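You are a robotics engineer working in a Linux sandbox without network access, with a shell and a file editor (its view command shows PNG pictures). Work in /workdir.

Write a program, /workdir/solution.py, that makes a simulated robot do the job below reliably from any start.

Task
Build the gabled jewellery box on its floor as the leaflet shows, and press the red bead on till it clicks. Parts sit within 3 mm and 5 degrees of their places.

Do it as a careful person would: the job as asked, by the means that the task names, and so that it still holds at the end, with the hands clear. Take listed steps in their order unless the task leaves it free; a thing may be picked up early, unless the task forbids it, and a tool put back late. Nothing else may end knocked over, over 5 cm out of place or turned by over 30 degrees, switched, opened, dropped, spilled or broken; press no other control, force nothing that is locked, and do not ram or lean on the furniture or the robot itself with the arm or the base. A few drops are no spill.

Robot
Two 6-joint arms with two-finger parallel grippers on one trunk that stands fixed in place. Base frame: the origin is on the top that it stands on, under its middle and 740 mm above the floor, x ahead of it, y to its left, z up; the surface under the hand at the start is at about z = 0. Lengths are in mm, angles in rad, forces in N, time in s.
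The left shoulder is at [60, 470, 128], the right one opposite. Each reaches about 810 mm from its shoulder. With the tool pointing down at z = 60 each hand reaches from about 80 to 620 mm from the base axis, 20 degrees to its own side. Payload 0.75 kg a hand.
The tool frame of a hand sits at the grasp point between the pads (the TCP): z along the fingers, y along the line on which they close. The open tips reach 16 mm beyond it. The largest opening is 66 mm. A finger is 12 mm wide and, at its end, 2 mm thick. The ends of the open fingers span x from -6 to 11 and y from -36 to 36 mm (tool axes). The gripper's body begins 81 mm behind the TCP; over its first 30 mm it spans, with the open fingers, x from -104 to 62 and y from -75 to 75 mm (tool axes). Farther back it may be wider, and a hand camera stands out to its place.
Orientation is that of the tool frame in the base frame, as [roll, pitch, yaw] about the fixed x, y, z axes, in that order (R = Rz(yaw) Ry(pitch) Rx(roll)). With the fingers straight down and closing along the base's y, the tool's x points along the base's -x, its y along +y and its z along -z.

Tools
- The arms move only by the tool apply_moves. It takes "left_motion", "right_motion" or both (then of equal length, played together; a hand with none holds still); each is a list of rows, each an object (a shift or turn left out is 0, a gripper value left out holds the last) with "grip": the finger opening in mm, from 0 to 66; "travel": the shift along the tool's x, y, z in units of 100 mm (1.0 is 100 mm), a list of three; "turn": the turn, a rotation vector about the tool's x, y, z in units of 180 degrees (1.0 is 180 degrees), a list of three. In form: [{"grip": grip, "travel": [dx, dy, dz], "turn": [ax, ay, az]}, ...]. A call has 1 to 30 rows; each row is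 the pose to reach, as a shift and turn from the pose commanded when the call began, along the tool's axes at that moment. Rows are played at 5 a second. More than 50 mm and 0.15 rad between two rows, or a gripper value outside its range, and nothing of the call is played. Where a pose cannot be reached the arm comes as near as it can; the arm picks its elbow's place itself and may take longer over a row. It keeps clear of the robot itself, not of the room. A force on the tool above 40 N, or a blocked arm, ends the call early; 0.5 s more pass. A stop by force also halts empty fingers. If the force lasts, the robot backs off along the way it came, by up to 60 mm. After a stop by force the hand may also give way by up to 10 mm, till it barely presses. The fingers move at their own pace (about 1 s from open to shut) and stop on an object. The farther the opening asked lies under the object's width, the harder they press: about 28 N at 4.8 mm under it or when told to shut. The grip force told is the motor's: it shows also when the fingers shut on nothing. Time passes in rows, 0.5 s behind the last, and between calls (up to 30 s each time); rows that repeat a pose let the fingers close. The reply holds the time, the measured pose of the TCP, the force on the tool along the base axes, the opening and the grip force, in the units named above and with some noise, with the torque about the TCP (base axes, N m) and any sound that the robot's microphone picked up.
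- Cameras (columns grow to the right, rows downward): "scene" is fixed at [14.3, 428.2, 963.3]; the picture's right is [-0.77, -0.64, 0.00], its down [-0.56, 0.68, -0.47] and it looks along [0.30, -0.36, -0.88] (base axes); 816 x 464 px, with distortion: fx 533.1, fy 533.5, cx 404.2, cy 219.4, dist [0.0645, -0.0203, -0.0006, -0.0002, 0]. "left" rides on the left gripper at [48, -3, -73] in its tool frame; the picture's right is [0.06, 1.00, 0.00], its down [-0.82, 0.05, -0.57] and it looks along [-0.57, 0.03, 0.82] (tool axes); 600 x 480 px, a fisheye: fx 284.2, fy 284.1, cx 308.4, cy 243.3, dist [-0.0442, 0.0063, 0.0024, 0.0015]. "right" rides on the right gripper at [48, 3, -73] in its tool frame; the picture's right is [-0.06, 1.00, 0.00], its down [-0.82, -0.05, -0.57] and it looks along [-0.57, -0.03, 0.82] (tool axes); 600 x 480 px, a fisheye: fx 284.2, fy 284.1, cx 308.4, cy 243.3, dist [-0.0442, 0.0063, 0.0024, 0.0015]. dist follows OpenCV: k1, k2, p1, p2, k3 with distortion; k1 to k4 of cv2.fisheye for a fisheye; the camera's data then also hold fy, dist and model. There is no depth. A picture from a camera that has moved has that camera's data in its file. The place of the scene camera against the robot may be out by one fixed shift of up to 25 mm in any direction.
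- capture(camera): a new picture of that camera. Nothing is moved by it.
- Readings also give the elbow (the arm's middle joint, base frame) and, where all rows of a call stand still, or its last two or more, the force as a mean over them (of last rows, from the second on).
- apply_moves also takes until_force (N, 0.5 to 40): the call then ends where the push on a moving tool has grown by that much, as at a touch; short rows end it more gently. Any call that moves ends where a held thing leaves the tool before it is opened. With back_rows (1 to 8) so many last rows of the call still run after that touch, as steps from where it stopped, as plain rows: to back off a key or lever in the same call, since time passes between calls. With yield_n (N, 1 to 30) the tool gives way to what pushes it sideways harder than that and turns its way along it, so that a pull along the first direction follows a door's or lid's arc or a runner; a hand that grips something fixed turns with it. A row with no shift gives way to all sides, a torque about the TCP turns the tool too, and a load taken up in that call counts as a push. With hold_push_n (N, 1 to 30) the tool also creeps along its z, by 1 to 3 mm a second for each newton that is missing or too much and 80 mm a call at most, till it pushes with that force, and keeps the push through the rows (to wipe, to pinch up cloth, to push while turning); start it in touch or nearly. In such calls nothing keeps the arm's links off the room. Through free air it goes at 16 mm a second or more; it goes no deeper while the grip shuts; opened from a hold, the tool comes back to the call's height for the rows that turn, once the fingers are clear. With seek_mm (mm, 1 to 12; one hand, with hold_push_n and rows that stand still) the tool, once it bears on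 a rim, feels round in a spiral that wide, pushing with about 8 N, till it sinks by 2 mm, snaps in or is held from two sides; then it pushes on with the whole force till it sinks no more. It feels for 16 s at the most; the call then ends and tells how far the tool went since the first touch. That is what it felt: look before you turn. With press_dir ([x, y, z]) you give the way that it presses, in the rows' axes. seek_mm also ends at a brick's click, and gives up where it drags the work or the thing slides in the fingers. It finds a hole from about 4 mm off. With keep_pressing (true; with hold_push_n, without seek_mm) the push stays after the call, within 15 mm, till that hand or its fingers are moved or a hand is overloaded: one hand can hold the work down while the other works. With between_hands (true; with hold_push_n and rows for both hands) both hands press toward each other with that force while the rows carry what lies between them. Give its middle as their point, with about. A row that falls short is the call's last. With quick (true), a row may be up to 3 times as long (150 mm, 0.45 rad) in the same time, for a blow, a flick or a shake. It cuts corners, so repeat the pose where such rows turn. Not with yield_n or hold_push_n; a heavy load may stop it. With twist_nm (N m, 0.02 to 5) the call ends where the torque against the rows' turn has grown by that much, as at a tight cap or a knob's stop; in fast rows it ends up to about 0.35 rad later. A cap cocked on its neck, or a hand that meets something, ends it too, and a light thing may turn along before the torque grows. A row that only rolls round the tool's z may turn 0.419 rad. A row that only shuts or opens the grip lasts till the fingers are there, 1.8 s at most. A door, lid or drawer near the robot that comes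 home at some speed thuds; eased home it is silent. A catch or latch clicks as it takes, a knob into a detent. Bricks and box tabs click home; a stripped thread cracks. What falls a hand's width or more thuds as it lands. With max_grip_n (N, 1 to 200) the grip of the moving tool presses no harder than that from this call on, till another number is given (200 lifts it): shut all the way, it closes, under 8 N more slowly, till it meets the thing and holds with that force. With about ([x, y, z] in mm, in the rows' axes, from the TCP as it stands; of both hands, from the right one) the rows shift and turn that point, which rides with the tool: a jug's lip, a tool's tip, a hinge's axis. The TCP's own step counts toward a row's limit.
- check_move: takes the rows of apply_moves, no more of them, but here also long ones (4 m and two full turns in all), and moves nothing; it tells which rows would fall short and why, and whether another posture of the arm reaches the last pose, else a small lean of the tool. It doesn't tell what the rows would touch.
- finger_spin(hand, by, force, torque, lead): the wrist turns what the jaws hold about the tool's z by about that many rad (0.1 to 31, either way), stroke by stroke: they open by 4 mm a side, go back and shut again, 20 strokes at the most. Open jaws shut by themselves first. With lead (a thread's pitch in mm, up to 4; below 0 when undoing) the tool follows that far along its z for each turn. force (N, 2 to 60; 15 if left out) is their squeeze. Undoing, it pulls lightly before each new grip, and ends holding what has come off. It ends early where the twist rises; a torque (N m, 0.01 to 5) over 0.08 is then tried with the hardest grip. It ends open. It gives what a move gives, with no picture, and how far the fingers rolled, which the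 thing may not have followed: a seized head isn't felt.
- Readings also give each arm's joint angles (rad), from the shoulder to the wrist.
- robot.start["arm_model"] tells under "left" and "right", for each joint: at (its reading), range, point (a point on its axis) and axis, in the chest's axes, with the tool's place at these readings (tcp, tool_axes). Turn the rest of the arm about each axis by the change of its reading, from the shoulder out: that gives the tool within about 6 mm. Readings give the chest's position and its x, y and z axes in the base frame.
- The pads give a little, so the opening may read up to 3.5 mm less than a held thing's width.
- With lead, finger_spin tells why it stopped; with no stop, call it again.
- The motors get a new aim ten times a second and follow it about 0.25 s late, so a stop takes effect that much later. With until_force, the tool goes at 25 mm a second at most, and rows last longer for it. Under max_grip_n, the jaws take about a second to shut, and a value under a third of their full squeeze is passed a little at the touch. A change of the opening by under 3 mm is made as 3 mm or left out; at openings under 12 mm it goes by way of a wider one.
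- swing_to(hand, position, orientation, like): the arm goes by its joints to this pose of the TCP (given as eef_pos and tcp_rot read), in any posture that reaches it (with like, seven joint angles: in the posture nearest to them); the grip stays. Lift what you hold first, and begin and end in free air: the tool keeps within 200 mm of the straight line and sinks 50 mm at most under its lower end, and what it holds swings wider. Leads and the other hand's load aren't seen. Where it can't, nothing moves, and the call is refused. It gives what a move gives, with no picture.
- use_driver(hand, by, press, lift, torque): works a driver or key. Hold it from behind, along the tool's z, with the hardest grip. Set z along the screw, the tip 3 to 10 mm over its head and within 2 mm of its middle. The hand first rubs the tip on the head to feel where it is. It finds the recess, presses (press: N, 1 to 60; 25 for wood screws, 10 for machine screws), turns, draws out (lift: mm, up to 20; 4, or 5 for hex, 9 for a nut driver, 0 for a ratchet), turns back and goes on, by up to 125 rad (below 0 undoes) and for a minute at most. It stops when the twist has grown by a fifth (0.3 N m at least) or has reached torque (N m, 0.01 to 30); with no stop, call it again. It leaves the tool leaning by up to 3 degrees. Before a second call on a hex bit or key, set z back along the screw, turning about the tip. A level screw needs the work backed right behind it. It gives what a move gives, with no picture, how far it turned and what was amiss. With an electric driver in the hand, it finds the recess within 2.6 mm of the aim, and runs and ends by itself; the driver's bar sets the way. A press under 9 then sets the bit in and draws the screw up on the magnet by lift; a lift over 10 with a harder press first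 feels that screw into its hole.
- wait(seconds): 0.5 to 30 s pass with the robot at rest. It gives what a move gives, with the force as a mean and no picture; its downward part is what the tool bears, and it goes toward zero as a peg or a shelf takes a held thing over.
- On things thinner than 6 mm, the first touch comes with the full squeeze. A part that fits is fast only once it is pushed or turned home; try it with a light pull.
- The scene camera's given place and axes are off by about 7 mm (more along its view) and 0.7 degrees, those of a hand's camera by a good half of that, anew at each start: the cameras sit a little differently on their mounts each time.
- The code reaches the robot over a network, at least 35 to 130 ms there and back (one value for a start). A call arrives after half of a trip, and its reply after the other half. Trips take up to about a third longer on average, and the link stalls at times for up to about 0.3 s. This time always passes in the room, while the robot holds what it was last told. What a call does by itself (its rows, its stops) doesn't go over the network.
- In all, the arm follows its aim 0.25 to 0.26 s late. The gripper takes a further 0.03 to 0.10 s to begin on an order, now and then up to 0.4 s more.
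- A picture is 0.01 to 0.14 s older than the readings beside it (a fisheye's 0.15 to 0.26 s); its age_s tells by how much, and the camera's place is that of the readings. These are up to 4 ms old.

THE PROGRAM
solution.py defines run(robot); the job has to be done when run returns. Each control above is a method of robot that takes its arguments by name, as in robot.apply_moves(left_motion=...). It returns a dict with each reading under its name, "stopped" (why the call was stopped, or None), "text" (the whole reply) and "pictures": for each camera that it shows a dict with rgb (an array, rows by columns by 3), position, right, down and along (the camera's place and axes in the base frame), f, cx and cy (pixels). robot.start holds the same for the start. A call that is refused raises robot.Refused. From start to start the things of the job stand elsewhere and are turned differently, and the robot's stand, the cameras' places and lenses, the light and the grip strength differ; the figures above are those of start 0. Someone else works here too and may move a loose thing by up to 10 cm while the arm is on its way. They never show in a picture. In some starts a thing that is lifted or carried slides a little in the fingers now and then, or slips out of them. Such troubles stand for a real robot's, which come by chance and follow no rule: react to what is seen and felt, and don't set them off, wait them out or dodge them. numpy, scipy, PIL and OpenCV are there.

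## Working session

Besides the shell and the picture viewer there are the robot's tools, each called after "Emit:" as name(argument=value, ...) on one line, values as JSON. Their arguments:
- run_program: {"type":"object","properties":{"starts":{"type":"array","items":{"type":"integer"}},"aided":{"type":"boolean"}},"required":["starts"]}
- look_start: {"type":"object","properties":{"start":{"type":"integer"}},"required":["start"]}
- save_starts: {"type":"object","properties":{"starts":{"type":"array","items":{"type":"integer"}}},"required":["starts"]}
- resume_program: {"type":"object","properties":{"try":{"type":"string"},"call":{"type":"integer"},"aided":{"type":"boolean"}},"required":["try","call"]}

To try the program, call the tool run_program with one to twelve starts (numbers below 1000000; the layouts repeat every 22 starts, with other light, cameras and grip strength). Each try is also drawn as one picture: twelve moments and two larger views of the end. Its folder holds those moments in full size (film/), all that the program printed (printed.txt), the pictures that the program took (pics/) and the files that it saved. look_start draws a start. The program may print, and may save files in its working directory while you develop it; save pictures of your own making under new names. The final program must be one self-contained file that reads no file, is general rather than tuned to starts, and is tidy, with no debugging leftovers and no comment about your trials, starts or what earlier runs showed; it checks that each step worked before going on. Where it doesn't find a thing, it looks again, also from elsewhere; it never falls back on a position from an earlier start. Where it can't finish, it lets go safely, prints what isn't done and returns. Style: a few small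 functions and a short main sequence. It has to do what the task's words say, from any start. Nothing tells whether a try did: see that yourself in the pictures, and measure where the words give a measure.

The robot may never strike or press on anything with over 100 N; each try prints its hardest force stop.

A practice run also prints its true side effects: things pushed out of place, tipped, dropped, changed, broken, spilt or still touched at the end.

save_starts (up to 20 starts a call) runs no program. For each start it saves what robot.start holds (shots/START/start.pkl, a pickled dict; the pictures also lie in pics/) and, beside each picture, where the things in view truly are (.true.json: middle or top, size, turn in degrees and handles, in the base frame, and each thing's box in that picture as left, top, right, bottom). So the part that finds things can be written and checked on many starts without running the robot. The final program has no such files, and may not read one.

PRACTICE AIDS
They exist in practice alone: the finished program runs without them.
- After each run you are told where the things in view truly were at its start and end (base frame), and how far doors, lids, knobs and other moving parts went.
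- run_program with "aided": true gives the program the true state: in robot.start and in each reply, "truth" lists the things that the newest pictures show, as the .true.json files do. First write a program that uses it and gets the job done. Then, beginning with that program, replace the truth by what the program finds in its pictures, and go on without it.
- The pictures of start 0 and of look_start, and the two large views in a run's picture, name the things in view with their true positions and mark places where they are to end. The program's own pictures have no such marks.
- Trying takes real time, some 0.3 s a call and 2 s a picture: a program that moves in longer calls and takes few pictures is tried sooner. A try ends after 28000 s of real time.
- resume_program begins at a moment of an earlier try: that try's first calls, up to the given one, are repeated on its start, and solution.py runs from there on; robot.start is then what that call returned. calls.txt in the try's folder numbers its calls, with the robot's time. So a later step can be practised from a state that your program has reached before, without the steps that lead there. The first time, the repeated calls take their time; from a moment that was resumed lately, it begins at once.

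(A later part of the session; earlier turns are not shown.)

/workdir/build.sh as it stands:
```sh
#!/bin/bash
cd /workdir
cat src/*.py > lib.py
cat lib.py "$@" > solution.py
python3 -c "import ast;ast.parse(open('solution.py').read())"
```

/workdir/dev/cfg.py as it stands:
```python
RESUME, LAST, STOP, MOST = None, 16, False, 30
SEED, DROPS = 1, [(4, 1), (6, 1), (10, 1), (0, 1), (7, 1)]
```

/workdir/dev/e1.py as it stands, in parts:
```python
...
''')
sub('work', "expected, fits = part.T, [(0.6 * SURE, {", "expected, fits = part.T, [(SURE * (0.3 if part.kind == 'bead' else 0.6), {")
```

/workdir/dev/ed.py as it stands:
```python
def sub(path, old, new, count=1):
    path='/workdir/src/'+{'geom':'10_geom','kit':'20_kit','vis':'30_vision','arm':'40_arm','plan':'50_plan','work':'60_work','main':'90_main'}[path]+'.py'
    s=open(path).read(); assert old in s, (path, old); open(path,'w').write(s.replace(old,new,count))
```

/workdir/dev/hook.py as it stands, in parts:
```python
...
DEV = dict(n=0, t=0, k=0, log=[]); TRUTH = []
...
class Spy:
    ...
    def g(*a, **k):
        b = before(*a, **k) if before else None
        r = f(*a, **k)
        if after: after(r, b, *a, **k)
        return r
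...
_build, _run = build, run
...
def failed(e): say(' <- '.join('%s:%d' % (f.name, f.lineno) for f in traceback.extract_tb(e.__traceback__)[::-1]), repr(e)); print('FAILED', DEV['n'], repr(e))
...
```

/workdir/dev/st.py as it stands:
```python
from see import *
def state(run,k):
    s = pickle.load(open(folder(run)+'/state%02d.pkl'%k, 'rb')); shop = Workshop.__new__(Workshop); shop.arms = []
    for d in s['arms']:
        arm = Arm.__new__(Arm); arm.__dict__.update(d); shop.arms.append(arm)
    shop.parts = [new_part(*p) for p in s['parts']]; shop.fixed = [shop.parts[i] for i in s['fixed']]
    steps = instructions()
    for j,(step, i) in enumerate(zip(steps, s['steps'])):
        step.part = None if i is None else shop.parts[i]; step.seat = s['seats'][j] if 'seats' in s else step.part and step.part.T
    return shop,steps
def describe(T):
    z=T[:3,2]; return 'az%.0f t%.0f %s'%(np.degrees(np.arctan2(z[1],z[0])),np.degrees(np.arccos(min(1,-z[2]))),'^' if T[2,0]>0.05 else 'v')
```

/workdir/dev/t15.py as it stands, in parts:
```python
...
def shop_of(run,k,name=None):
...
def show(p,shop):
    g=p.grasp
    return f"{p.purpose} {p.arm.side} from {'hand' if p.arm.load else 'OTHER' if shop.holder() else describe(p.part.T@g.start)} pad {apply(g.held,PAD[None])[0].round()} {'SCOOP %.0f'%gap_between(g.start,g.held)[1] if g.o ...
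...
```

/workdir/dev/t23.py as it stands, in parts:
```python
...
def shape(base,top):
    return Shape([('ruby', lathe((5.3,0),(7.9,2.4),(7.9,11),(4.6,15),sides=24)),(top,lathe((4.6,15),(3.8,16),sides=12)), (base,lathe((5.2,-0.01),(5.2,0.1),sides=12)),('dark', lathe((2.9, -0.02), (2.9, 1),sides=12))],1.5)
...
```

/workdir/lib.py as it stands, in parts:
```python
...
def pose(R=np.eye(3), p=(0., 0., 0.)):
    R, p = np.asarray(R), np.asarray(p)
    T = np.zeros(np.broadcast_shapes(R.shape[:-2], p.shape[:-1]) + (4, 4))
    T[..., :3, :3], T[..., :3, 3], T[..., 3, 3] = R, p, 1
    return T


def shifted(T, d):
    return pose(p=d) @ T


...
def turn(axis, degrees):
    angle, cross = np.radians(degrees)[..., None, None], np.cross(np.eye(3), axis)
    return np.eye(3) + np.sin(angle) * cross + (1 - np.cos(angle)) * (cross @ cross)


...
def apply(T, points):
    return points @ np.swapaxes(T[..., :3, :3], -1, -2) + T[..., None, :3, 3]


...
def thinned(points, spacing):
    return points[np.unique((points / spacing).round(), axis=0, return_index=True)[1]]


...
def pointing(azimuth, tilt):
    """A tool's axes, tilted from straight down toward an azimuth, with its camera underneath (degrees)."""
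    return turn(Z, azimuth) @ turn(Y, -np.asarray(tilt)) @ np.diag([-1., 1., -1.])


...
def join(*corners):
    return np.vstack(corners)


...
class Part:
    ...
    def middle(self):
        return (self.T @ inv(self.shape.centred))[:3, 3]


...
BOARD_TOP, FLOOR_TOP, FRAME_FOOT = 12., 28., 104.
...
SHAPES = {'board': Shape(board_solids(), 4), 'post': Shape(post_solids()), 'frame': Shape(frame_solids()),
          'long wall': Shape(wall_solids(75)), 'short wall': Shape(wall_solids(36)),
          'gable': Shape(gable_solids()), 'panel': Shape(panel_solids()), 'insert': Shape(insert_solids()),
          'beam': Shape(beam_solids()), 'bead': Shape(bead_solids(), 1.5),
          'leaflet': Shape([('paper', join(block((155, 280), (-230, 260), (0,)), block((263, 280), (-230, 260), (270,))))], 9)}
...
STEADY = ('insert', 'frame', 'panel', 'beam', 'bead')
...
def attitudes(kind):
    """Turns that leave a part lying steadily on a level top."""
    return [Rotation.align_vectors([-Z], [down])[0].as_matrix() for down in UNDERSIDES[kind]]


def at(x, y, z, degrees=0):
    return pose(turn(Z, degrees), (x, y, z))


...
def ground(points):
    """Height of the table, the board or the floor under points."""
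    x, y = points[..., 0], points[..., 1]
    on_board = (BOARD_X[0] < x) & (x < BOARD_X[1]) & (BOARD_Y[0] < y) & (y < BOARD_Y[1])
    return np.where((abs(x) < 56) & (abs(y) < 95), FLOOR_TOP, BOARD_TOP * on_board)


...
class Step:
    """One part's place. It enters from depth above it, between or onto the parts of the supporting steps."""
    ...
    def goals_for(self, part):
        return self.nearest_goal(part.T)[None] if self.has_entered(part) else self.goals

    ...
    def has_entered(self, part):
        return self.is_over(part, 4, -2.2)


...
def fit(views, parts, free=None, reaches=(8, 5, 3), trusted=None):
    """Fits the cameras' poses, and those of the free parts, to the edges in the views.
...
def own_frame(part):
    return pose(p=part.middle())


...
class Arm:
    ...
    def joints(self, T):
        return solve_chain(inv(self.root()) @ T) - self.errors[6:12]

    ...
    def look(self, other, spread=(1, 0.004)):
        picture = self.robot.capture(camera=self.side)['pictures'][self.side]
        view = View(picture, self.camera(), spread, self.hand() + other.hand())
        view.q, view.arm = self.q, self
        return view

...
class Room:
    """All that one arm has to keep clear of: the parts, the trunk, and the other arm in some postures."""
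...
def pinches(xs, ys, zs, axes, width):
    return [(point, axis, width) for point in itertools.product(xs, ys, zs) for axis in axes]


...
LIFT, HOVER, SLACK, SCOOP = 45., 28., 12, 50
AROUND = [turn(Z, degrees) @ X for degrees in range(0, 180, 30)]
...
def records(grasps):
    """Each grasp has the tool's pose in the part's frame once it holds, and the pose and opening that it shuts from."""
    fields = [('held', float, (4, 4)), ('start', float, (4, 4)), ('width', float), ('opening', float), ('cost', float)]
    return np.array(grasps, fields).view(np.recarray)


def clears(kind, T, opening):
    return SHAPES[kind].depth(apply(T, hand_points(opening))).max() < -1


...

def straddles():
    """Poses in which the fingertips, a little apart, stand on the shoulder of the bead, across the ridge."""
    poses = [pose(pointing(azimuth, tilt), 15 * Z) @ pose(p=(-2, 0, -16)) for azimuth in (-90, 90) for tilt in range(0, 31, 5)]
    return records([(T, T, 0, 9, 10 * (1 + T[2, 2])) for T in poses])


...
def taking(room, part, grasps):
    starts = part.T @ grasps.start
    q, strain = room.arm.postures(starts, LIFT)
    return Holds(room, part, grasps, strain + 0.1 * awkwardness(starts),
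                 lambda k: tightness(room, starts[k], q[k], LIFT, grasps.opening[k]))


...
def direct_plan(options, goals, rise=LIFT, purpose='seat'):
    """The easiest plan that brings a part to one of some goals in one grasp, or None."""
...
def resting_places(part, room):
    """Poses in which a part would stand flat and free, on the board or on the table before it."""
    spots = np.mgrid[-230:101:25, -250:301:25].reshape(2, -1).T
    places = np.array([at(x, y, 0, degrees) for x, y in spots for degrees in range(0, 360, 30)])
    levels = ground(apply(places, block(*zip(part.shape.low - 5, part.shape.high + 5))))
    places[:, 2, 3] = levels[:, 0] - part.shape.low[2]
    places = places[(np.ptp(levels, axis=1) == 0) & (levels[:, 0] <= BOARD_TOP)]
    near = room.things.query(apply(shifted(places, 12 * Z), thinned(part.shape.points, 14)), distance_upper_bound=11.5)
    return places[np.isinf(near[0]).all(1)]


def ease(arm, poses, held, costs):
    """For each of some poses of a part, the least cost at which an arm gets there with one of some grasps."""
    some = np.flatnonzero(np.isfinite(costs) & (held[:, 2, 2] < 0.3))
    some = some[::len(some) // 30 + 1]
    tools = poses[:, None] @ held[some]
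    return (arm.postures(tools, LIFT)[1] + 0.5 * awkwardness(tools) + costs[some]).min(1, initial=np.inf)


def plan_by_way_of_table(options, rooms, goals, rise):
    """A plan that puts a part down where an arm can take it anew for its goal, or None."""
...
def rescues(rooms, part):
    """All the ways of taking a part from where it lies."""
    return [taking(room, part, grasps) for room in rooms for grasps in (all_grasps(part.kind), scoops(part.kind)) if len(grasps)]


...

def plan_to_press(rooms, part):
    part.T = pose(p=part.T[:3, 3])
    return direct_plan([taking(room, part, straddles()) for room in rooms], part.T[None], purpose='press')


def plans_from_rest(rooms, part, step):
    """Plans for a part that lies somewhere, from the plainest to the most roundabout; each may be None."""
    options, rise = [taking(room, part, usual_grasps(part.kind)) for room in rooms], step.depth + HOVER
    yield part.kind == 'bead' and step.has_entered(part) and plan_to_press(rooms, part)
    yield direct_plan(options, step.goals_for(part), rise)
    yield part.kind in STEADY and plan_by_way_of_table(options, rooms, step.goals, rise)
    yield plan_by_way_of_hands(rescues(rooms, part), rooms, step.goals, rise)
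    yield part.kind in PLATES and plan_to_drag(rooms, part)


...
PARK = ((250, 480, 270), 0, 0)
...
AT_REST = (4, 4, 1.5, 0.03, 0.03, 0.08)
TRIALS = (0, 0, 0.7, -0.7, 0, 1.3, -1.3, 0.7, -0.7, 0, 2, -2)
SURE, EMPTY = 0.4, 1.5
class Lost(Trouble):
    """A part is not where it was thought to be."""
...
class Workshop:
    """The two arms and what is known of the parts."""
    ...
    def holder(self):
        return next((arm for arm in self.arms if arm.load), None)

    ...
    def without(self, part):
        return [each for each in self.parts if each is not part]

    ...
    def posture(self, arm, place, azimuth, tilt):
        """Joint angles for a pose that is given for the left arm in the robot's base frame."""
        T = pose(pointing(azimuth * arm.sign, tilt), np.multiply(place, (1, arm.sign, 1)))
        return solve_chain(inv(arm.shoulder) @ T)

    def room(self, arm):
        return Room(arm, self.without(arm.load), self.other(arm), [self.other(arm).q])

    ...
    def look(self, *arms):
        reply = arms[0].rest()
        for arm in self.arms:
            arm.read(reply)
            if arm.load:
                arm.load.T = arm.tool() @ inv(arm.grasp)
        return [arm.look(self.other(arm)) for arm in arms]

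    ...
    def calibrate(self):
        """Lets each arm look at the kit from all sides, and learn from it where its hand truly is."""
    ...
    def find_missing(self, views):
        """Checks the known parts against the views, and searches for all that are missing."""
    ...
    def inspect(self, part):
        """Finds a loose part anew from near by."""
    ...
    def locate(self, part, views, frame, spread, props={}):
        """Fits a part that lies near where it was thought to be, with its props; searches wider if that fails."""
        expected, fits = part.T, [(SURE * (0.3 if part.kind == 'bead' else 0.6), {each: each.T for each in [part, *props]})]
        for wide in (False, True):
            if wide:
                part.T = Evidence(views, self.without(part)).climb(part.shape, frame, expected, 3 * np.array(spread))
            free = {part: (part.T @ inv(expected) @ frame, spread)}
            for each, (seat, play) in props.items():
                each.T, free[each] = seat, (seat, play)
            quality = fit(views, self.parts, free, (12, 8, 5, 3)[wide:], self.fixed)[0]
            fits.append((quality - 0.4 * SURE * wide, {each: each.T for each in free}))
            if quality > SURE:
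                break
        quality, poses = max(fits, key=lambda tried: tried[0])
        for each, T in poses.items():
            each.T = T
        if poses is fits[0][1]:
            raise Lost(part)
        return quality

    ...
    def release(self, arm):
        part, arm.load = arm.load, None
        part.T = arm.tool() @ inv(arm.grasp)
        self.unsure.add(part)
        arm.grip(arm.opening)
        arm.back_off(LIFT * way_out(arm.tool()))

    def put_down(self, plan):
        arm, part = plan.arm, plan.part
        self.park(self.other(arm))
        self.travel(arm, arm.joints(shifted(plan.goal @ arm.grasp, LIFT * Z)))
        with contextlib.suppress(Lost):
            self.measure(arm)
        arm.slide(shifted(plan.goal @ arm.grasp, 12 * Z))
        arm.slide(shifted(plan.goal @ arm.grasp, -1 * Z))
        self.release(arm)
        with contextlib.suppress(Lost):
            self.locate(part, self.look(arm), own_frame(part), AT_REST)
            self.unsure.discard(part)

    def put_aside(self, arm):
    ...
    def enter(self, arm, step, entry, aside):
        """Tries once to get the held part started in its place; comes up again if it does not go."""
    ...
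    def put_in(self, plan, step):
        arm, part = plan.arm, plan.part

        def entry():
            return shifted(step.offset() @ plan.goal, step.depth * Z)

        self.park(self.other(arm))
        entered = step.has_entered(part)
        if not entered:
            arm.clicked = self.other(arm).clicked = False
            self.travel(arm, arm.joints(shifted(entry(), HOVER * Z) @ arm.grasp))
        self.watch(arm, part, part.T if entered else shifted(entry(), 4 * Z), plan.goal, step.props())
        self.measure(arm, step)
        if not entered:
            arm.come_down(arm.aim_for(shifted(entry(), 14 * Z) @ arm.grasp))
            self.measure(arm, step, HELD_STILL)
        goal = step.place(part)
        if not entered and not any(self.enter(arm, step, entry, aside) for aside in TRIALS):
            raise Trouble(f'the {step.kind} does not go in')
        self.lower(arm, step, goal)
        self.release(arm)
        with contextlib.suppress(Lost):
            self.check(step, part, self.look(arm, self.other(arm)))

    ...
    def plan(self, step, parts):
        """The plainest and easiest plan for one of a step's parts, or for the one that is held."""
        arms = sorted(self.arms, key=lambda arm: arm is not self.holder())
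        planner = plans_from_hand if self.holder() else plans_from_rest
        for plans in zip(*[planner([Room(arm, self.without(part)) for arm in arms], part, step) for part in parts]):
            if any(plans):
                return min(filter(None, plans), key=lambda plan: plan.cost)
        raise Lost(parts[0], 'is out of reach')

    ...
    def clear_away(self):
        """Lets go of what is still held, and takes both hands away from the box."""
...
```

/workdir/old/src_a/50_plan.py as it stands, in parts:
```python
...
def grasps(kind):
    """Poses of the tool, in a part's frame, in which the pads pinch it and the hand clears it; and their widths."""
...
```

View /workdir/my/a.png

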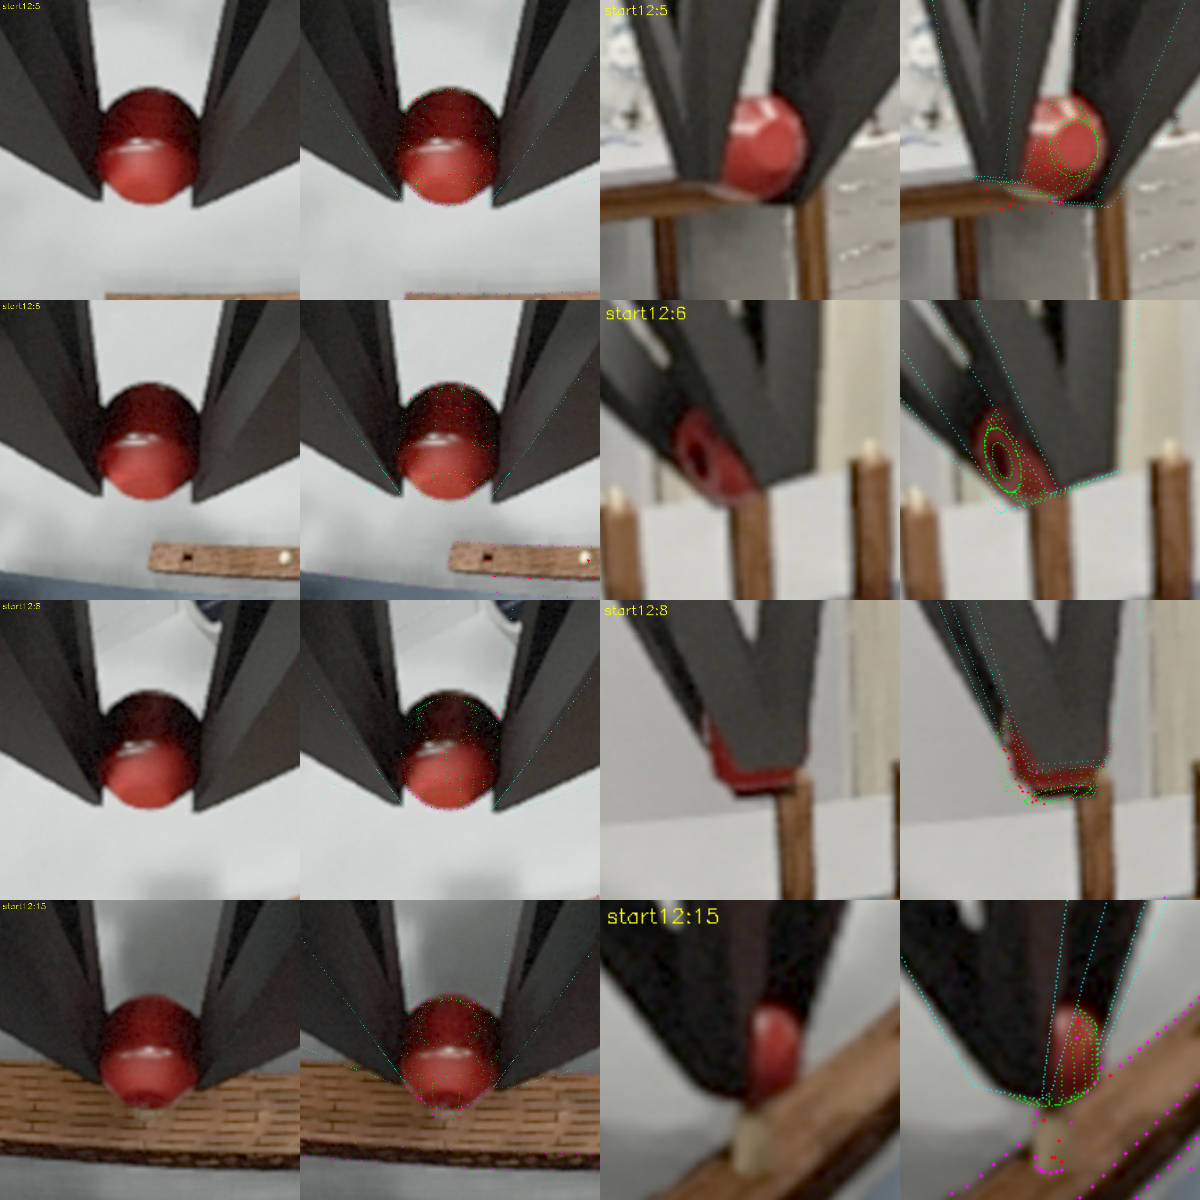

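```bash
cd /workdir/dev && cat > e2.py <<'EOF'
from ed import sub
sub('plan', '''def straddles():
    """Poses in which the fingertips, a little apart, stand on the shoulder of the bead, across the ridge."""
    poses = [pose(pointing(azimuth, tilt), 15 * Z) @ pose(p=(-2, 0, -16)) for azimuth in (-90, 90) for tilt in range(0, 31, 5)]
    return records([(T, T, 0, 9, 10 * (1 + T[2, 2])) for T in poses])
''', '''def pokes():
    """Poses in which the shut fingertips stand on top of the bead."""
    poses = [pose(pointing(azimuth, tilt), (16.5 + tilt / 15) * Z) @ pose(p=(-2, 0, -16))
             for azimuth in range(0, 360, 15) for tilt in range(0, 31, 5)]
    return records([(T, T, 0, 0, 10 * (1 + T[2, 2])) for T in poses])
''')
sub('plan', '''def plan_to_press(rooms, part):
    part.T = pose(p=part.T[:3, 3])
    return direct_plan([taking(room, part, straddles()) for room in rooms], part.T[None], purpose='press')


''', '')
sub('plan', '''    yield part.kind == 'bead' and step.has_entered(part) and plan_to_press(rooms, part)
    yield direct_plan(options, step.goals_for(part), rise)
    yield part.kind in STEADY and plan_by_way_of_table(options, rooms, step.goals, rise)
''', '''    if part.kind == 'bead' and step.has_entered(part):
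        yield direct_plan([taking(room, part, pokes()) for room in rooms], part.T[None], purpose='press')
    yield direct_plan(options, step.goals_for(part), rise)
    yield part.kind in STEADY and plan_by_way_of_table(options, rooms, step.goals, rise)
    yield part.kind == 'bead' and plan_by_way_of_table(rescues(rooms, part), rooms, step.goals, rise)
''')
sub('plan', '''    places = places[(np.ptp(levels, axis=1) == 0) & (levels[:, 0] <= BOARD_TOP)]
    near = room.things.query(apply(shifted(places, 12 * Z), thinned(part.shape.points, 14)), distance_upper_bound=11.5)
    return places[np.isinf(near[0]).all(1)]
''', '''    places = places[(np.ptp(levels, axis=1) == 0) & (levels[:, 0] <= BOARD_TOP)]
    near = room.things.query(apply(shifted(places, 12 * Z), thinned(part.shape.points, 14)), distance_upper_bound=11.5)
    return places[np.isinf(near[0]).all(1)]
''')
sub('work', "expected, fits = part.T, [(SURE * (0.3 if part.kind == 'bead' else 0.6), {", "expected, fits = part.T, [(0.6 * SURE, {")
sub('work', '''        """Fits a part that lies near where it was thought to be, with its props; searches wider if that fails."""
''', '''        """Fits a part that lies near where it was thought to be, with its props; searches wider if that fails.

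        A bead shows few of its edges between the fingers, so there less is asked of a near fit.
        """
        credit = 0.5 * SURE if part.kind == 'bead' and self.holder() else 0
''')
sub('work', '''        for wide in (False, True):
''', '''        for wide, bonus in ((False, credit), (True, -0.4 * SURE)):
''')
sub('work', '''            fits.append((quality - 0.4 * SURE * wide, {each: each.T for each in free}))
            if quality > SURE:
''', '''            fits.append((quality + bonus, {each: each.T for each in free}))
            if quality + bonus > SURE:
''')
sub('work', '''        self.release(arm)
        with contextlib.suppress(Lost):
            self.locate(part, self.look(arm), own_frame(part), AT_REST)
            self.unsure.discard(part)
''', '''        self.release(arm)
''')
sub('work', '''    def put_down(self, plan):
        arm, part = plan.arm, plan.part
''', '''    def put_down(self, plan):
        arm = plan.arm
''')
sub('work', '''        if not entered and not any(self.enter(arm, step, entry, aside) for aside in TRIALS):
            raise''', '''        trials = TRIALS[:4] if step.kind == 'bead' else TRIALS
        if not entered and not any(self.enter(arm, step, entry, aside) for aside in trials):
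            arm.setbacks += 2 * (step.kind in STEADY)
            raise''')
sub('work', '''        raise Lost(parts[0], 'is out of reach')''', '''        arms[0].setbacks += 2
        raise Lost(parts[0], 'is out of reach')''')
EOF
python e2.py; cd ..; ./build.sh; cd dev; export OMP_NUM_THREADS=1; cat > t29.py <<'EOF'
"""bead on its side / upside down: plan only"""
from t15 import *
rng=np.random.default_rng(1)
for trial in range(int(sys.argv[2])):
    shop,steps=shop_of(sys.argv[1],15); step=steps[15]; t=time.time()
    part=[p for p in shop.parts if p.kind=='bead'][0]; out=[]
    while True:
        R=turn(Z,rng.uniform(0,360))@attitudes('bead')[int(sys.argv[3])]
        T=pose(R,(rng.uniform(-240,90),rng.uniform(-300,400),0))@part.shape.centred; P=apply(T,part.shape.points); g=ground(P)
        T=shifted(T,(g-P[:,2]).max()*Z); P=apply(T,part.shape.points)
        if np.ptp(g)==0 and g.max()<=12 and Room(shop.arms[0],shop.without(part)).things.query(P[P[:,2]>g.max()+6])[0].min()>5.5: break
    part.T=T; head=f'{part.middle().round()} up {part.T[2,:3].round(1)}'
    for a in shop.arms: a.q=shop.posture(a,*PARK); a.gap=66
    try:
      for it in range(5):
        p=shop.plan(step,[part]); out.append(show(p,shop)); arm=p.arm
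        if p.purpose=='seat': break
        if p.purpose=='hold':
            arm.load,arm.grasp,arm.gap,arm.opening=part,p.grasp.held,16,28; part.T=shifted(part.T,50*Z); arm.q=arm.joints(part.T@arm.grasp); continue
        arm.load=None; part.T=pose(p=p.goal[:3,3])
    except Trouble as e: out.append('!! '+str(e))
    print(head,'%.1fs'%(time.time()-t),' | '.join(out))
EOF
python t29.py 038_start10 14 1
```

```text
[  74. -199.   20.] up [-1.  0.  0.] 7.7s hold right from az139 t0 v pad [0. 0. 8.]   c3.28 | seat right from hand pad [0. 0. 8.]  -> [  0.   0. 180.] az-0 t90 ^ c3.90
[-137.   -4.   20.] up [-1.  0.  0.] 7.4s hold left from az-63 t0 v pad [0. 0. 8.]   c3.72 | !! the bead is out of reach
[-105.   85.   20.] up [-1.  0.  0.] 2.5s !! the bead is out of reach
[-196.  -18.    8.] up [-1.  0.  0.] 8.1s hold right from az118 t0 v pad [0. 0. 8.]   c3.30 | seat right from hand pad [0. 0. 8.]  -> [  0.   0. 180.] az-0 t90 ^ c3.89
[-153.  225.   20.] up [-1.  0.  0.] 8.2s hold left from az28 t0 v pad [0. 0. 8.]   c3.14 | !! the bead is out of reach
[-187.  379.    8.] up [-1.  0.  0.] 6.5s hold left from az55 t0 v pad [0. 0. 8.]   c3.35 | !! the bead is out of reach
[-202.  136.    8.] up [-1.  0.  0.] 6.9s hold left from az141 t0 v pad [0. 0. 8.] SCOOP 0  c3.80 | !! the bead is out of reach
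[-38. 342.  20.] up [-1.  0.  0.] 7.9s hold left from az-125 t0 v pad [0. 0. 8.]   c3.21 | !! the bead is out of reach
[-28. 297.  20.] up [-1.  0.  0.] 6.9s hold left from az-23 t0 v pad [0. 0. 8.]   c3.22 | !! the bead is out of reach
[-154.  288.   20.] up [-1.  0.  0.] 8.6s hold left from az168 t0 v pad [0. 0. 8.]   c3.25 | !! the bead is out of reach
[-71. 227.  20.] up [-1.  0.  0.] 8.6s hold left from az138 t0 v pad [0. 0. 8.]   c3.26 | !! the bead is out of reach
[ 30. 178.  20.] up [-1.  0.  0.] 7.1s hold left from az8 t0 v pad [0. 0. 8.] SCOOP 0  c3.78 | !! the bead is out of reach
[-213.  299.    8.] up [-1.  0.  0.] 7.9s hold left from az24 t0 v pad [0. 0. 8.]   c3.30 | !! the bead is out of reach
[-238.  152.    8.] up [-1.  0.  0.] 2.6s !! the bead is out of reach
```

```bash
cd /workdir/dev && cat > e3.py <<'EOF'
from ed import sub
sub('plan', '''def plan_by_way_of_table(options, rooms, goals, rise):
''', '''def plan_by_way_of_table(options, rooms, goals, rise, lean=np.eye(4)):
''')
sub('plan', "ease(holds.arm, places, holds.grasps.held, holds.costs)", "ease(holds.arm, places @ lean, holds.grasps.held, holds.costs)")
sub('plan', "direct_plan(options, places[k][None], purpose='put down')", "direct_plan(options, places[k][None] @ lean, purpose='put down')")
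sub('plan', '''def plan_by_way_of_hands(''', '''def plan_to_right(options, rooms, goals, rise):
    """A plan that sets an overturned bead down so that it tips onto its base, or else onto its side; or None."""
    leans = [pose(turn(Y, degrees), 9 * Z) @ SHAPES['bead'].centred for degrees in (22, 112)]
    return next(filter(None, (plan_by_way_of_table(options, rooms, goals, rise, lean) for lean in leans)), None)


def plan_by_way_of_hands(''')
sub('plan', "    yield part.kind == 'bead' and plan_by_way_of_table(rescues(rooms, part), rooms, step.goals, rise)\n",
            "    yield part.kind == 'bead' and plan_to_right(rescues(rooms, part), rooms, step.goals, rise)\n")
sub('plan', '''    yield part.kind in STEADY and plan_by_way_of_table(options, rooms, step.goals, rise)
    yield direct_plan([receiving''', '''    yield part.kind in STEADY and plan_by_way_of_table(options, rooms, step.goals, rise)
    yield part.kind == 'bead' and plan_to_right(options, rooms, step.goals, rise)
    yield direct_plan([receiving''')
sub('plan', "        if grasp.cost and clears(kind, start, SCOOP):", "        if grasp.cost and kind != 'bead' and clears(kind, start, SCOOP):")
sub('plan', "    some = np.flatnonzero(np.isfinite(costs) & (held[:, 2, 2] < 0.3))\n", "    some = np.flatnonzero(np.isfinite(costs) & (held[:, :3, 2] @ poses[0, 2, :3] < 0.3))\n")
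EOF
python e3.py; cd ..; ./build.sh; cd dev; export OMP_NUM_THREADS=1; python - <<'EOF'
from draw import *
sh=SHAPES['bead']
for d in (0,22,112): print(d, apply(pose(turn(Y,d))@sh.centred, sh.corners)[:,2].min())
EOF
python t29.py 038_start10 14 1;  python t29.py 038_start10 3 2;  python t29.py 038_start10 3 3
```

```text
0 -8.01
22 -9.393613943092966
112 -8.452318297259517
[  74. -199.   20.] up [-1.  0.  0.] 4.0s put down right from az139 t0 v pad [0. 0. 8.]  -> [-130.  -50.   21.] az30 t22 ^ c6.02 | seat right from az60 t15 v pad [ 0.  0. 12.]  -> [  0.   0. 180.] az90 t15 v c0.16
[-137.   -4.   20.] up [-1.  0.  0.] 6.9s hold left from az-63 t0 v pad [0. 0. 8.]   c3.72 | !! the bead is out of reach
[-105.   85.   20.] up [-1.  0.  0.] 2.1s !! the bead is out of reach
[-196.  -18.    8.] up [-1.  0.  0.] 6.9s hold right from az118 t0 v pad [0. 0. 8.]   c3.30 | seat right from hand pad [0. 0. 8.]  -> [  0.   0. 180.] az-0 t90 ^ c3.89
[-153.  225.   20.] up [-1.  0.  0.] 3.1s put down left from az28 t0 v pad [0. 0. 8.]  -> [-130.  125.   21.] az-30 t22 ^ c5.81 | seat right from az60 t25 v pad [ 0.  0. 13.]  -> [  0.   0. 180.] az90 t25 v c0.14
[-187.  379.    8.] up [-1.  0.  0.] 6.5s hold left from az55 t0 v pad [0. 0. 8.]   c3.35 | !! the bead is out of reach
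[-202.  136.    8.] up [-1.  0.  0.] 6.9s hold left from az141 t0 v pad [0. 0. 8.]   c3.30 | !! the bead is out of reach
[-38. 342.  20.] up [-1.  0.  0.] 3.0s put down left from az-125 t0 v pad [0. 0. 8.]  -> [-105.  125.   21.] az0 t22 ^ c5.90 | seat right from az30 t25 v pad [ 0.  0. 13.]  -> [  0.   0. 180.] az90 t25 v c0.19
[-28. 297.  20.] up [-1.  0.  0.] 3.3s put down left from az-23 t0 v pad [0. 0. 8.]  -> [-130.   75.   21.] az-60 t22 ^ c6.30 | seat right from az60 t15 v pad [ 0.  0. 12.]  -> [  0.   0. 180.] az90 t15 v c0.12
[-154.  288.   20.] up [-1.  0.  0.] 3.2s put down left from az168 t0 v pad [0. 0. 8.]  -> [-105.  175.   21.] az90 t22 ^ c6.14 | seat right from az90 t25 v pad [ 0.  0. 13.]  -> [  0.   0. 180.] az90 t25 v c0.13
[-71. 227.  20.] up [-1.  0.  0.] 3.3s put down left from az138 t0 v pad [0. 0. 8.]  -> [-130.  150.   21.] az0 t22 ^ c5.88 | seat right from az60 t20 v pad [ 0.  0. 13.]  -> [  0.   0. 180.] az90 t20 v c0.13
[ 30. 178.  20.] up [-1.  0.  0.] 3.2s put down left from az8 t0 v pad [0. 0. 8.]  -> [-105.   75.   21.] az-30 t22 ^ c6.05 | seat right from az30 t25 v pad [ 0.  0. 13.]  -> [  0.   0. 180.] az90 t25 v c0.19
[-213.  299.    8.] up [-1.  0.  0.] 3.2s put down left from az24 t0 v pad [0. 0. 8.]  -> [-130.  125.   21.] az-30 t22 ^ c5.97 | seat right from az60 t25 v pad [ 0.  0. 13.]  -> [  0.   0. 180.] az90 t25 v c0.14
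[-238.  152.    8.] up [-1.  0.  0.] 2.3s !! the bead is out of reach
[  74. -199.   20.] up [-0.  0. -1.] 9.4s hold right from az139 t0 v pad [0. 0. 8.]   c3.23 | !! the bead is out of reach
[-137.   -4.   20.] up [-0.  0. -1.] 9.5s hold right from az12 t0 v pad [0. 0. 8.]   c3.20 | !! the bead is out of reach
[-105.   85.   20.] up [-0.  0. -1.] 2.0s !! the bead is out of reach
[  74. -199.   20.] up [-0.8  0.  -0.6] 4.9s put down right from az-176 t0 v pad [0. 0. 8.]  -> [-105. -200.   21.] az180 t18 v c5.45 | seat right from az30 t15 v pad [ 0.  0. 12.]  -> [  0.   0. 180.] az90 t15 v c0.25
[-137.   -4.   20.] up [-0.8  0.  -0.6] 3.3s put down right from az-18 t0 v pad [0. 0. 8.]  -> [-105.  -25.   21.] az-30 t18 ^ c5.88 | seat right from az30 t30 v pad [ 0.  0. 12.]  -> [  0.   0. 180.] az90 t30 v c0.21
[-105.   85.   20.] up [-0.8  0.  -0.6] 2.1s !! the bead is out of reach
```

```bash
cd /workdir/dev && cat > e4.py <<'EOF'
from ed import sub
sub('plan', "    'bead': pinches([0], [0], [8, 12.5], AROUND, 16)}", "    'bead': pinches([0], [0], [12.5], AROUND, 16) + pinches([-3.5], [0], [3.5, 10], [Y], 16)}")
sub('plan', "pose(turn(Y, degrees), 9 * Z)", "pose(turn(Y, degrees), 9.5 * Z)")
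EOF
python e4.py; cd ..; ./build.sh; cd dev; export OMP_NUM_THREADS=1; python t29.py 038_start10 14 1 | cut -c1-170;  python t29.py 038_start10 3 2 | cut -c1-170;  python t29.py 038_start10 3 3 | cut -c1-170
```

```text
[  74. -199.   20.] up [-1.  0.  0.] 3.7s put down right from az4 t10 ^ pad [-4.  0. 10.]  -> [  45. -200.   22.] az90 t58 v c4.12 | seat right from az90 t15 v pad [ 0.  
[-137.   -4.   20.] up [-1.  0.  0.] 3.2s put down right from az-18 t0 v pad [-4.  0.  4.]  -> [-130.  150.   22.] az120 t22 v c3.42 | seat right from az60 t25 v pad [ 0.
[-105.   85.   20.] up [-1.  0.  0.] 3.2s put down right from az-62 t20 v pad [-4.  0.  4.]  -> [  -5. -225.   22.] az90 t2 v c4.31 | seat right from az90 t25 v pad [ 0. 
[-196.  -18.    8.] up [-1.  0.  0.] 3.3s put down right from az163 t0 v pad [-4.  0.  4.]  -> [-105.  125.   22.] az-0 t22 v c3.60 | seat right from az30 t20 v pad [ 0. 
[-153.  225.   20.] up [-1.  0.  0.] 2.1s put down left from az-107 t40 ^ pad [-3.  0. 10.]  -> [-205.  125.   10.] az150 t28 v c4.45 | seat right from az150 t20 v pad [ 
[-187.  379.    8.] up [-1.  0.  0.] 2.7s put down left from az-80 t10 v pad [-4.  0.  4.]  -> [-55. 125.  22.] az-90 t32 v c4.69 | seat left from az-90 t30 v pad [ 0.  0
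[-202.  136.    8.] up [-1.  0.  0.] 4.8s put down right from az-174 t10 ^ pad [-4.  0.  4.]  -> [  70. -200.   22.] az-60 t12 v c3.93 | seat right from az90 t25 v pad [ 
[-38. 342.  20.] up [-1.  0.  0.] 2.4s put down left from az100 t40 ^ pad [-3.  0. 10.]  -> [-205.  -25.   10.] az-150 t28 v c4.30 | seat right from az90 t15 v pad [ 0.  
[-28. 297.  20.] up [-1.  0.  0.] 3.2s put down left from az-158 t50 v pad [-4.  0. 10.]  -> [-105.   75.   22.] az0 t18 ^ c4.84 | seat right from az30 t20 v pad [ 0.  0.
[-154.  288.   20.] up [-1.  0.  0.] 2.6s put down left from az33 t20 ^ pad [-4.  0. 10.]  -> [-55. 150.  22.] az-90 t48 v c4.82 | seat left from az-0 t30 v pad [ 0.  0. 
[-71. 227.  20.] up [-1.  0.  0.] 2.7s put down left from az3 t20 ^ pad [-4.  0. 10.]  -> [-80. 125.  22.] az-120 t48 v c4.47 | seat right from az-0 t30 v pad [ 0.  0. 12
[ 30. 178.  20.] up [-1.  0.  0.] 2.4s put down left from az-127 t10 ^ pad [-4.  0. 10.]  -> [-130.  125.   22.] az-30 t58 v c4.04 | seat right from az60 t15 v pad [ 0.  
[-213.  299.    8.] up [-1.  0.  0.] 1.9s put down left from az-111 t10 ^ pad [-4.  0. 10.]  -> [ -5. 150.  22.] az-120 t58 v c5.02 | seat left from az-90 t30 v pad [ 0. 
[-238.  152.    8.] up [-1.  0.  0.] 1.7s put down left from az-81 t20 v pad [-4.  0. 10.]  -> [-130.  200.   22.] az0 t48 ^ c6.63 | seat right from az90 t30 v pad [ 0.  
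[  74. -199.   20.] up [-0.  0. -1.] 3.7s put down right from az4 t30 ^ pad [-4.  0.  4.]  -> [-205.  175.   10.] az120 t38 v c4.14 | seat right from az120 t25 v pad [ 0.
[-137.   -4.   20.] up [-0.  0. -1.] 7.1s hold right from az-18 t20 v pad [-4.  0.  4.]   c2.56 | !! the bead is out of reach
[-105.   85.   20.] up [-0.  0. -1.] 7.1s hold left from az-62 t20 v pad [-4.  0.  4.]   c2.57 | !! the bead is out of reach
[  74. -199.   20.] up [-0.8  0.  -0.6] 3.2s put down right from az4 t10 ^ pad [-4.  0.  4.]  -> [-230. -200.   10.] az-30 t8 v c3.28 | seat right from az90 t15 v pad [ 0
[-137.   -4.   20.] up [-0.8  0.  -0.6] 3.2s put down right from az-18 t20 v pad [-4.  0.  4.]  -> [  70. -250.   22.] az120 t38 v c3.51 | seat right from az90 t25 v pad 
[-105.   85.   20.] up [-0.8  0.  -0.6] 3.2s put down left from az-62 t20 v pad [-4.  0.  4.]  -> [-130. -100.   22.] az-60 t38 v c3.34 | seat right from az90 t15 v pad [
```

```bash
cd /workdir; cat > dev/x_bead2.py <<'EOF'

def run(robot):
    robot = Spy(robot)
    try:
        shop = Workshop(robot); shop.find_missing(shop.calibrate())
        beam = [p for p in shop.parts if p.kind == 'beam'][0]; shop.inspect(beam)
        under = Step('beam', beam.T, 10); under.part, under.seat = beam, beam.T; shop.fixed.append(beam)
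        step = Step('bead', beam.T @ at(0, 0, 12), 9, [under], range(0, 360, 30)); DEV['steps'] = [step]
        _build(shop, [step]); print('clicked', DEV['n'], end='; ')
        shop.clear_away()
    except Exception as e: failed(e)
EOF
echo "RESUME, LAST, STOP, MOST = None, 16, False, 12" > dev/cfg.py; ./build.sh dev/cfg.py dev/hook.py dev/x_bead2.py
```

```text
(no output)
```

Emit:
run_program(starts=[12,34,9])

```text
start 12: the program ran to its end; ended at 341 s after 190 calls; force stops 0; side effects: none; picture: runs/040_start12/film.png
truly, at the start (base frame, mm): grooved post middle [484.0, 312.0, 60.0], turned -90.0 degrees; grooved post middle [426.0, 312.0, 60.0], turned -90.0 degrees; grooved post middle [368.0, 312.0, 60.0], turned -90.0 degrees; grooved post middle [310.0, 312.0, 60.0], turned -90.0 degrees; long wall middle [314.0, -275.0, 50.0], turned -90.0 degrees; short wall middle [314.0, -422.0, 50.0], turned -90.0 degrees; long wall middle [256.0, -275.0, 50.0], turned -90.0 degrees; short wall middle [256.0, -422.0, 50.0], turned -90.0 degrees; ring insert middle [423.0, -275.0, 38.0], turned 29.0 degrees; eaves frame middle [462.0, 170.0, 24.0], turned -90.0 degrees; pointed gable middle [384.0, -422.0, 45.0], turned -90.0 degrees; pointed gable middle [459.0, -422.0, 45.0], turned -90.0 degrees; roof panel middle [353.0, 170.0, 25.0], turned -90.0 degrees; roof panel middle [262.0, 59.0, 25.0], turned -88.0 degrees; ridge beam middle [203.0, -40.0, 11.0], turned -90.0 degrees; ridge bead middle [181.0, 232.0, 8.0], turned -76.0 degrees
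truly, at the end (base frame, mm): grooved post middle [484.0, 312.0, 60.0], turned -90.0 degrees; grooved post middle [426.0, 312.0, 60.0], turned -90.0 degrees; grooved post middle [368.0, 312.0, 60.0], turned -90.0 degrees; grooved post middle [310.0, 312.0, 60.0], turned -90.0 degrees; long wall middle [314.0, -275.0, 50.0], turned -90.0 degrees; short wall middle [314.0, -422.0, 50.0], turned -90.0 degrees; long wall middle [256.0, -275.0, 50.0], turned -90.0 degrees; short wall middle [256.0, -422.0, 50.0], turned -90.0 degrees; ring insert middle [423.0, -275.0, 38.0], turned 29.0 degrees; eaves frame middle [462.0, 170.0, 24.0], turned -90.0 degrees; pointed gable middle [384.0, -422.0, 45.0], turned -90.0 degrees; pointed gable middle [459.0, -422.0, 45.0], turned -90.0 degrees; roof panel middle [353.0, 170.0, 25.0], turned -90.0 degrees; roof panel middle [262.0, 59.0, 25.0], turned -88.0 degrees; ridge beam middle [202.0, -39.0, 11.0], turned -90.0 degrees; ridge bead middle [202.0, -39.0, 19.0], turned -147.0 degrees
bead: the bead has moved
bead: the bead is out of reach
clicked 186;

start 34: the program ran to its end; ended at 616 s after 421 calls; force stops 0; side effects: none; picture: runs/040_start34/film.png
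truly, at the start (base frame, mm): grooved post middle [484.0, 312.0, 60.0], turned -90.0 degrees; grooved post middle [426.0, 312.0, 60.0], turned -90.0 degrees; grooved post middle [368.0, 312.0, 60.0], turned -90.0 degrees; grooved post middle [310.0, 312.0, 60.0], turned -90.0 degrees; long wall middle [314.0, -275.0, 50.0], turned -90.0 degrees; short wall middle [314.0, -422.0, 50.0], turned -90.0 degrees; long wall middle [256.0, -275.0, 50.0], turned -90.0 degrees; short wall middle [256.0, -422.0, 50.0], turned -90.0 degrees; ring insert middle [423.0, -275.0, 38.0], turned 29.0 degrees; eaves frame middle [462.0, 170.0, 24.0], turned -90.0 degrees; pointed gable middle [384.0, -422.0, 45.0], turned -90.0 degrees; pointed gable middle [459.0, -422.0, 45.0], turned -90.0 degrees; roof panel middle [353.0, 170.0, 25.0], turned -90.0 degrees; roof panel middle [262.0, 59.0, 25.0], turned -88.0 degrees; ridge beam middle [203.0, -40.0, 11.0], turned -90.0 degrees; ridge bead middle [181.0, 232.0, 8.0], turned -76.0 degrees
truly, at the end (base frame, mm): grooved post middle [484.0, 312.0, 60.0], turned -90.0 degrees; grooved post middle [426.0, 312.0, 60.0], turned -90.0 degrees; grooved post middle [368.0, 312.0, 60.0], turned -90.0 degrees; grooved post middle [310.0, 312.0, 60.0], turned -90.0 degrees; long wall middle [314.0, -275.0, 50.0], turned -90.0 degrees; short wall middle [314.0, -422.0, 50.0], turned -90.0 degrees; long wall middle [256.0, -275.0, 50.0], turned -90.0 degrees; short wall middle [256.0, -422.0, 50.0], turned -90.0 degrees; ring insert middle [423.0, -275.0, 38.0], turned 29.0 degrees; eaves frame middle [462.0, 170.0, 24.0], turned -90.0 degrees; pointed gable middle [384.0, -422.0, 45.0], turned -90.0 degrees; pointed gable middle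 [459.0, -422.0, 45.0], turned -90.0 degrees; roof panel middle [353.0, 170.0, 25.0], turned -90.0 degrees; roof panel middle [262.0, 59.0, 25.0], turned -88.0 degrees; ridge beam middle [187.0, -20.0, 11.0], turned -90.0 degrees; ridge bead middle [205.0, -43.0, 8.0], turned 155.0 degrees
bead: the bead does not go in
bead: the bead is not where it was
bead: the bead has moved
bead: the bead is out of reach
FAILED 421 Enough()

start 9: the program ran to its end; ended at 248 s after 152 calls; force stops 0; side effects: none; picture: runs/040_start9/film.png
truly, at the start (base frame, mm): grooved post middle [434.0, 312.0, 60.0], turned -90.0 degrees; grooved post middle [376.0, 312.0, 60.0], turned -90.0 degrees; grooved post middle [318.0, 312.0, 60.0], turned -90.0 degrees; grooved post middle [260.0, 312.0, 60.0], turned -90.0 degrees; long wall middle [264.0, -275.0, 50.0], turned -90.0 degrees; short wall middle [264.0, -422.0, 50.0], turned -90.0 degrees; long wall middle [206.0, -275.0, 50.0], turned -90.0 degrees; short wall middle [206.0, -422.0, 50.0], turned -90.0 degrees; ring insert middle [416.0, -275.0, 38.0], turned -90.0 degrees; eaves frame middle [412.0, 170.0, 24.0], turned -90.0 degrees; pointed gable middle [334.0, -422.0, 45.0], turned -90.0 degrees; pointed gable middle [409.0, -422.0, 45.0], turned -90.0 degrees; roof panel middle [303.0, 170.0, 25.0], turned -90.0 degrees; roof panel middle [134.0, 199.0, 13.0], turned 87.0 degrees; ridge beam middle [178.0, -58.0, 23.0], turned -18.0 degrees; ridge bead middle [175.0, 85.0, 20.0], turned -40.0 degrees
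truly, at the end (base frame, mm): grooved post middle [434.0, 312.0, 60.0], turned -90.0 degrees; grooved post middle [376.0, 312.0, 60.0], turned -90.0 degrees; grooved post middle [318.0, 312.0, 60.0], turned -90.0 degrees; grooved post middle [260.0, 312.0, 60.0], turned -90.0 degrees; long wall middle [264.0, -275.0, 50.0], turned -90.0 degrees; short wall middle [264.0, -422.0, 50.0], turned -90.0 degrees; long wall middle [206.0, -275.0, 50.0], turned -90.0 degrees; short wall middle [206.0, -422.0, 50.0], turned -90.0 degrees; ring insert middle [416.0, -275.0, 38.0], turned -90.0 degrees; eaves frame middle [412.0, 170.0, 24.0], turned -90.0 degrees; pointed gable middle [334.0, -422.0, 45.0], turned -90.0 degrees; pointed gable middle [409.0, -422.0, 45.0], turned -90.0 degrees; roof panel middle [303.0, 170.0, 25.0], turned -90.0 degrees; roof panel middle [134.0, 199.0, 13.0], turned 87.0 degrees; ridge beam middle [178.0, -59.0, 23.0], turned -18.0 degrees; ridge bead middle [178.0, -59.0, 31.0], turned -50.0 degrees
clicked 148;
```

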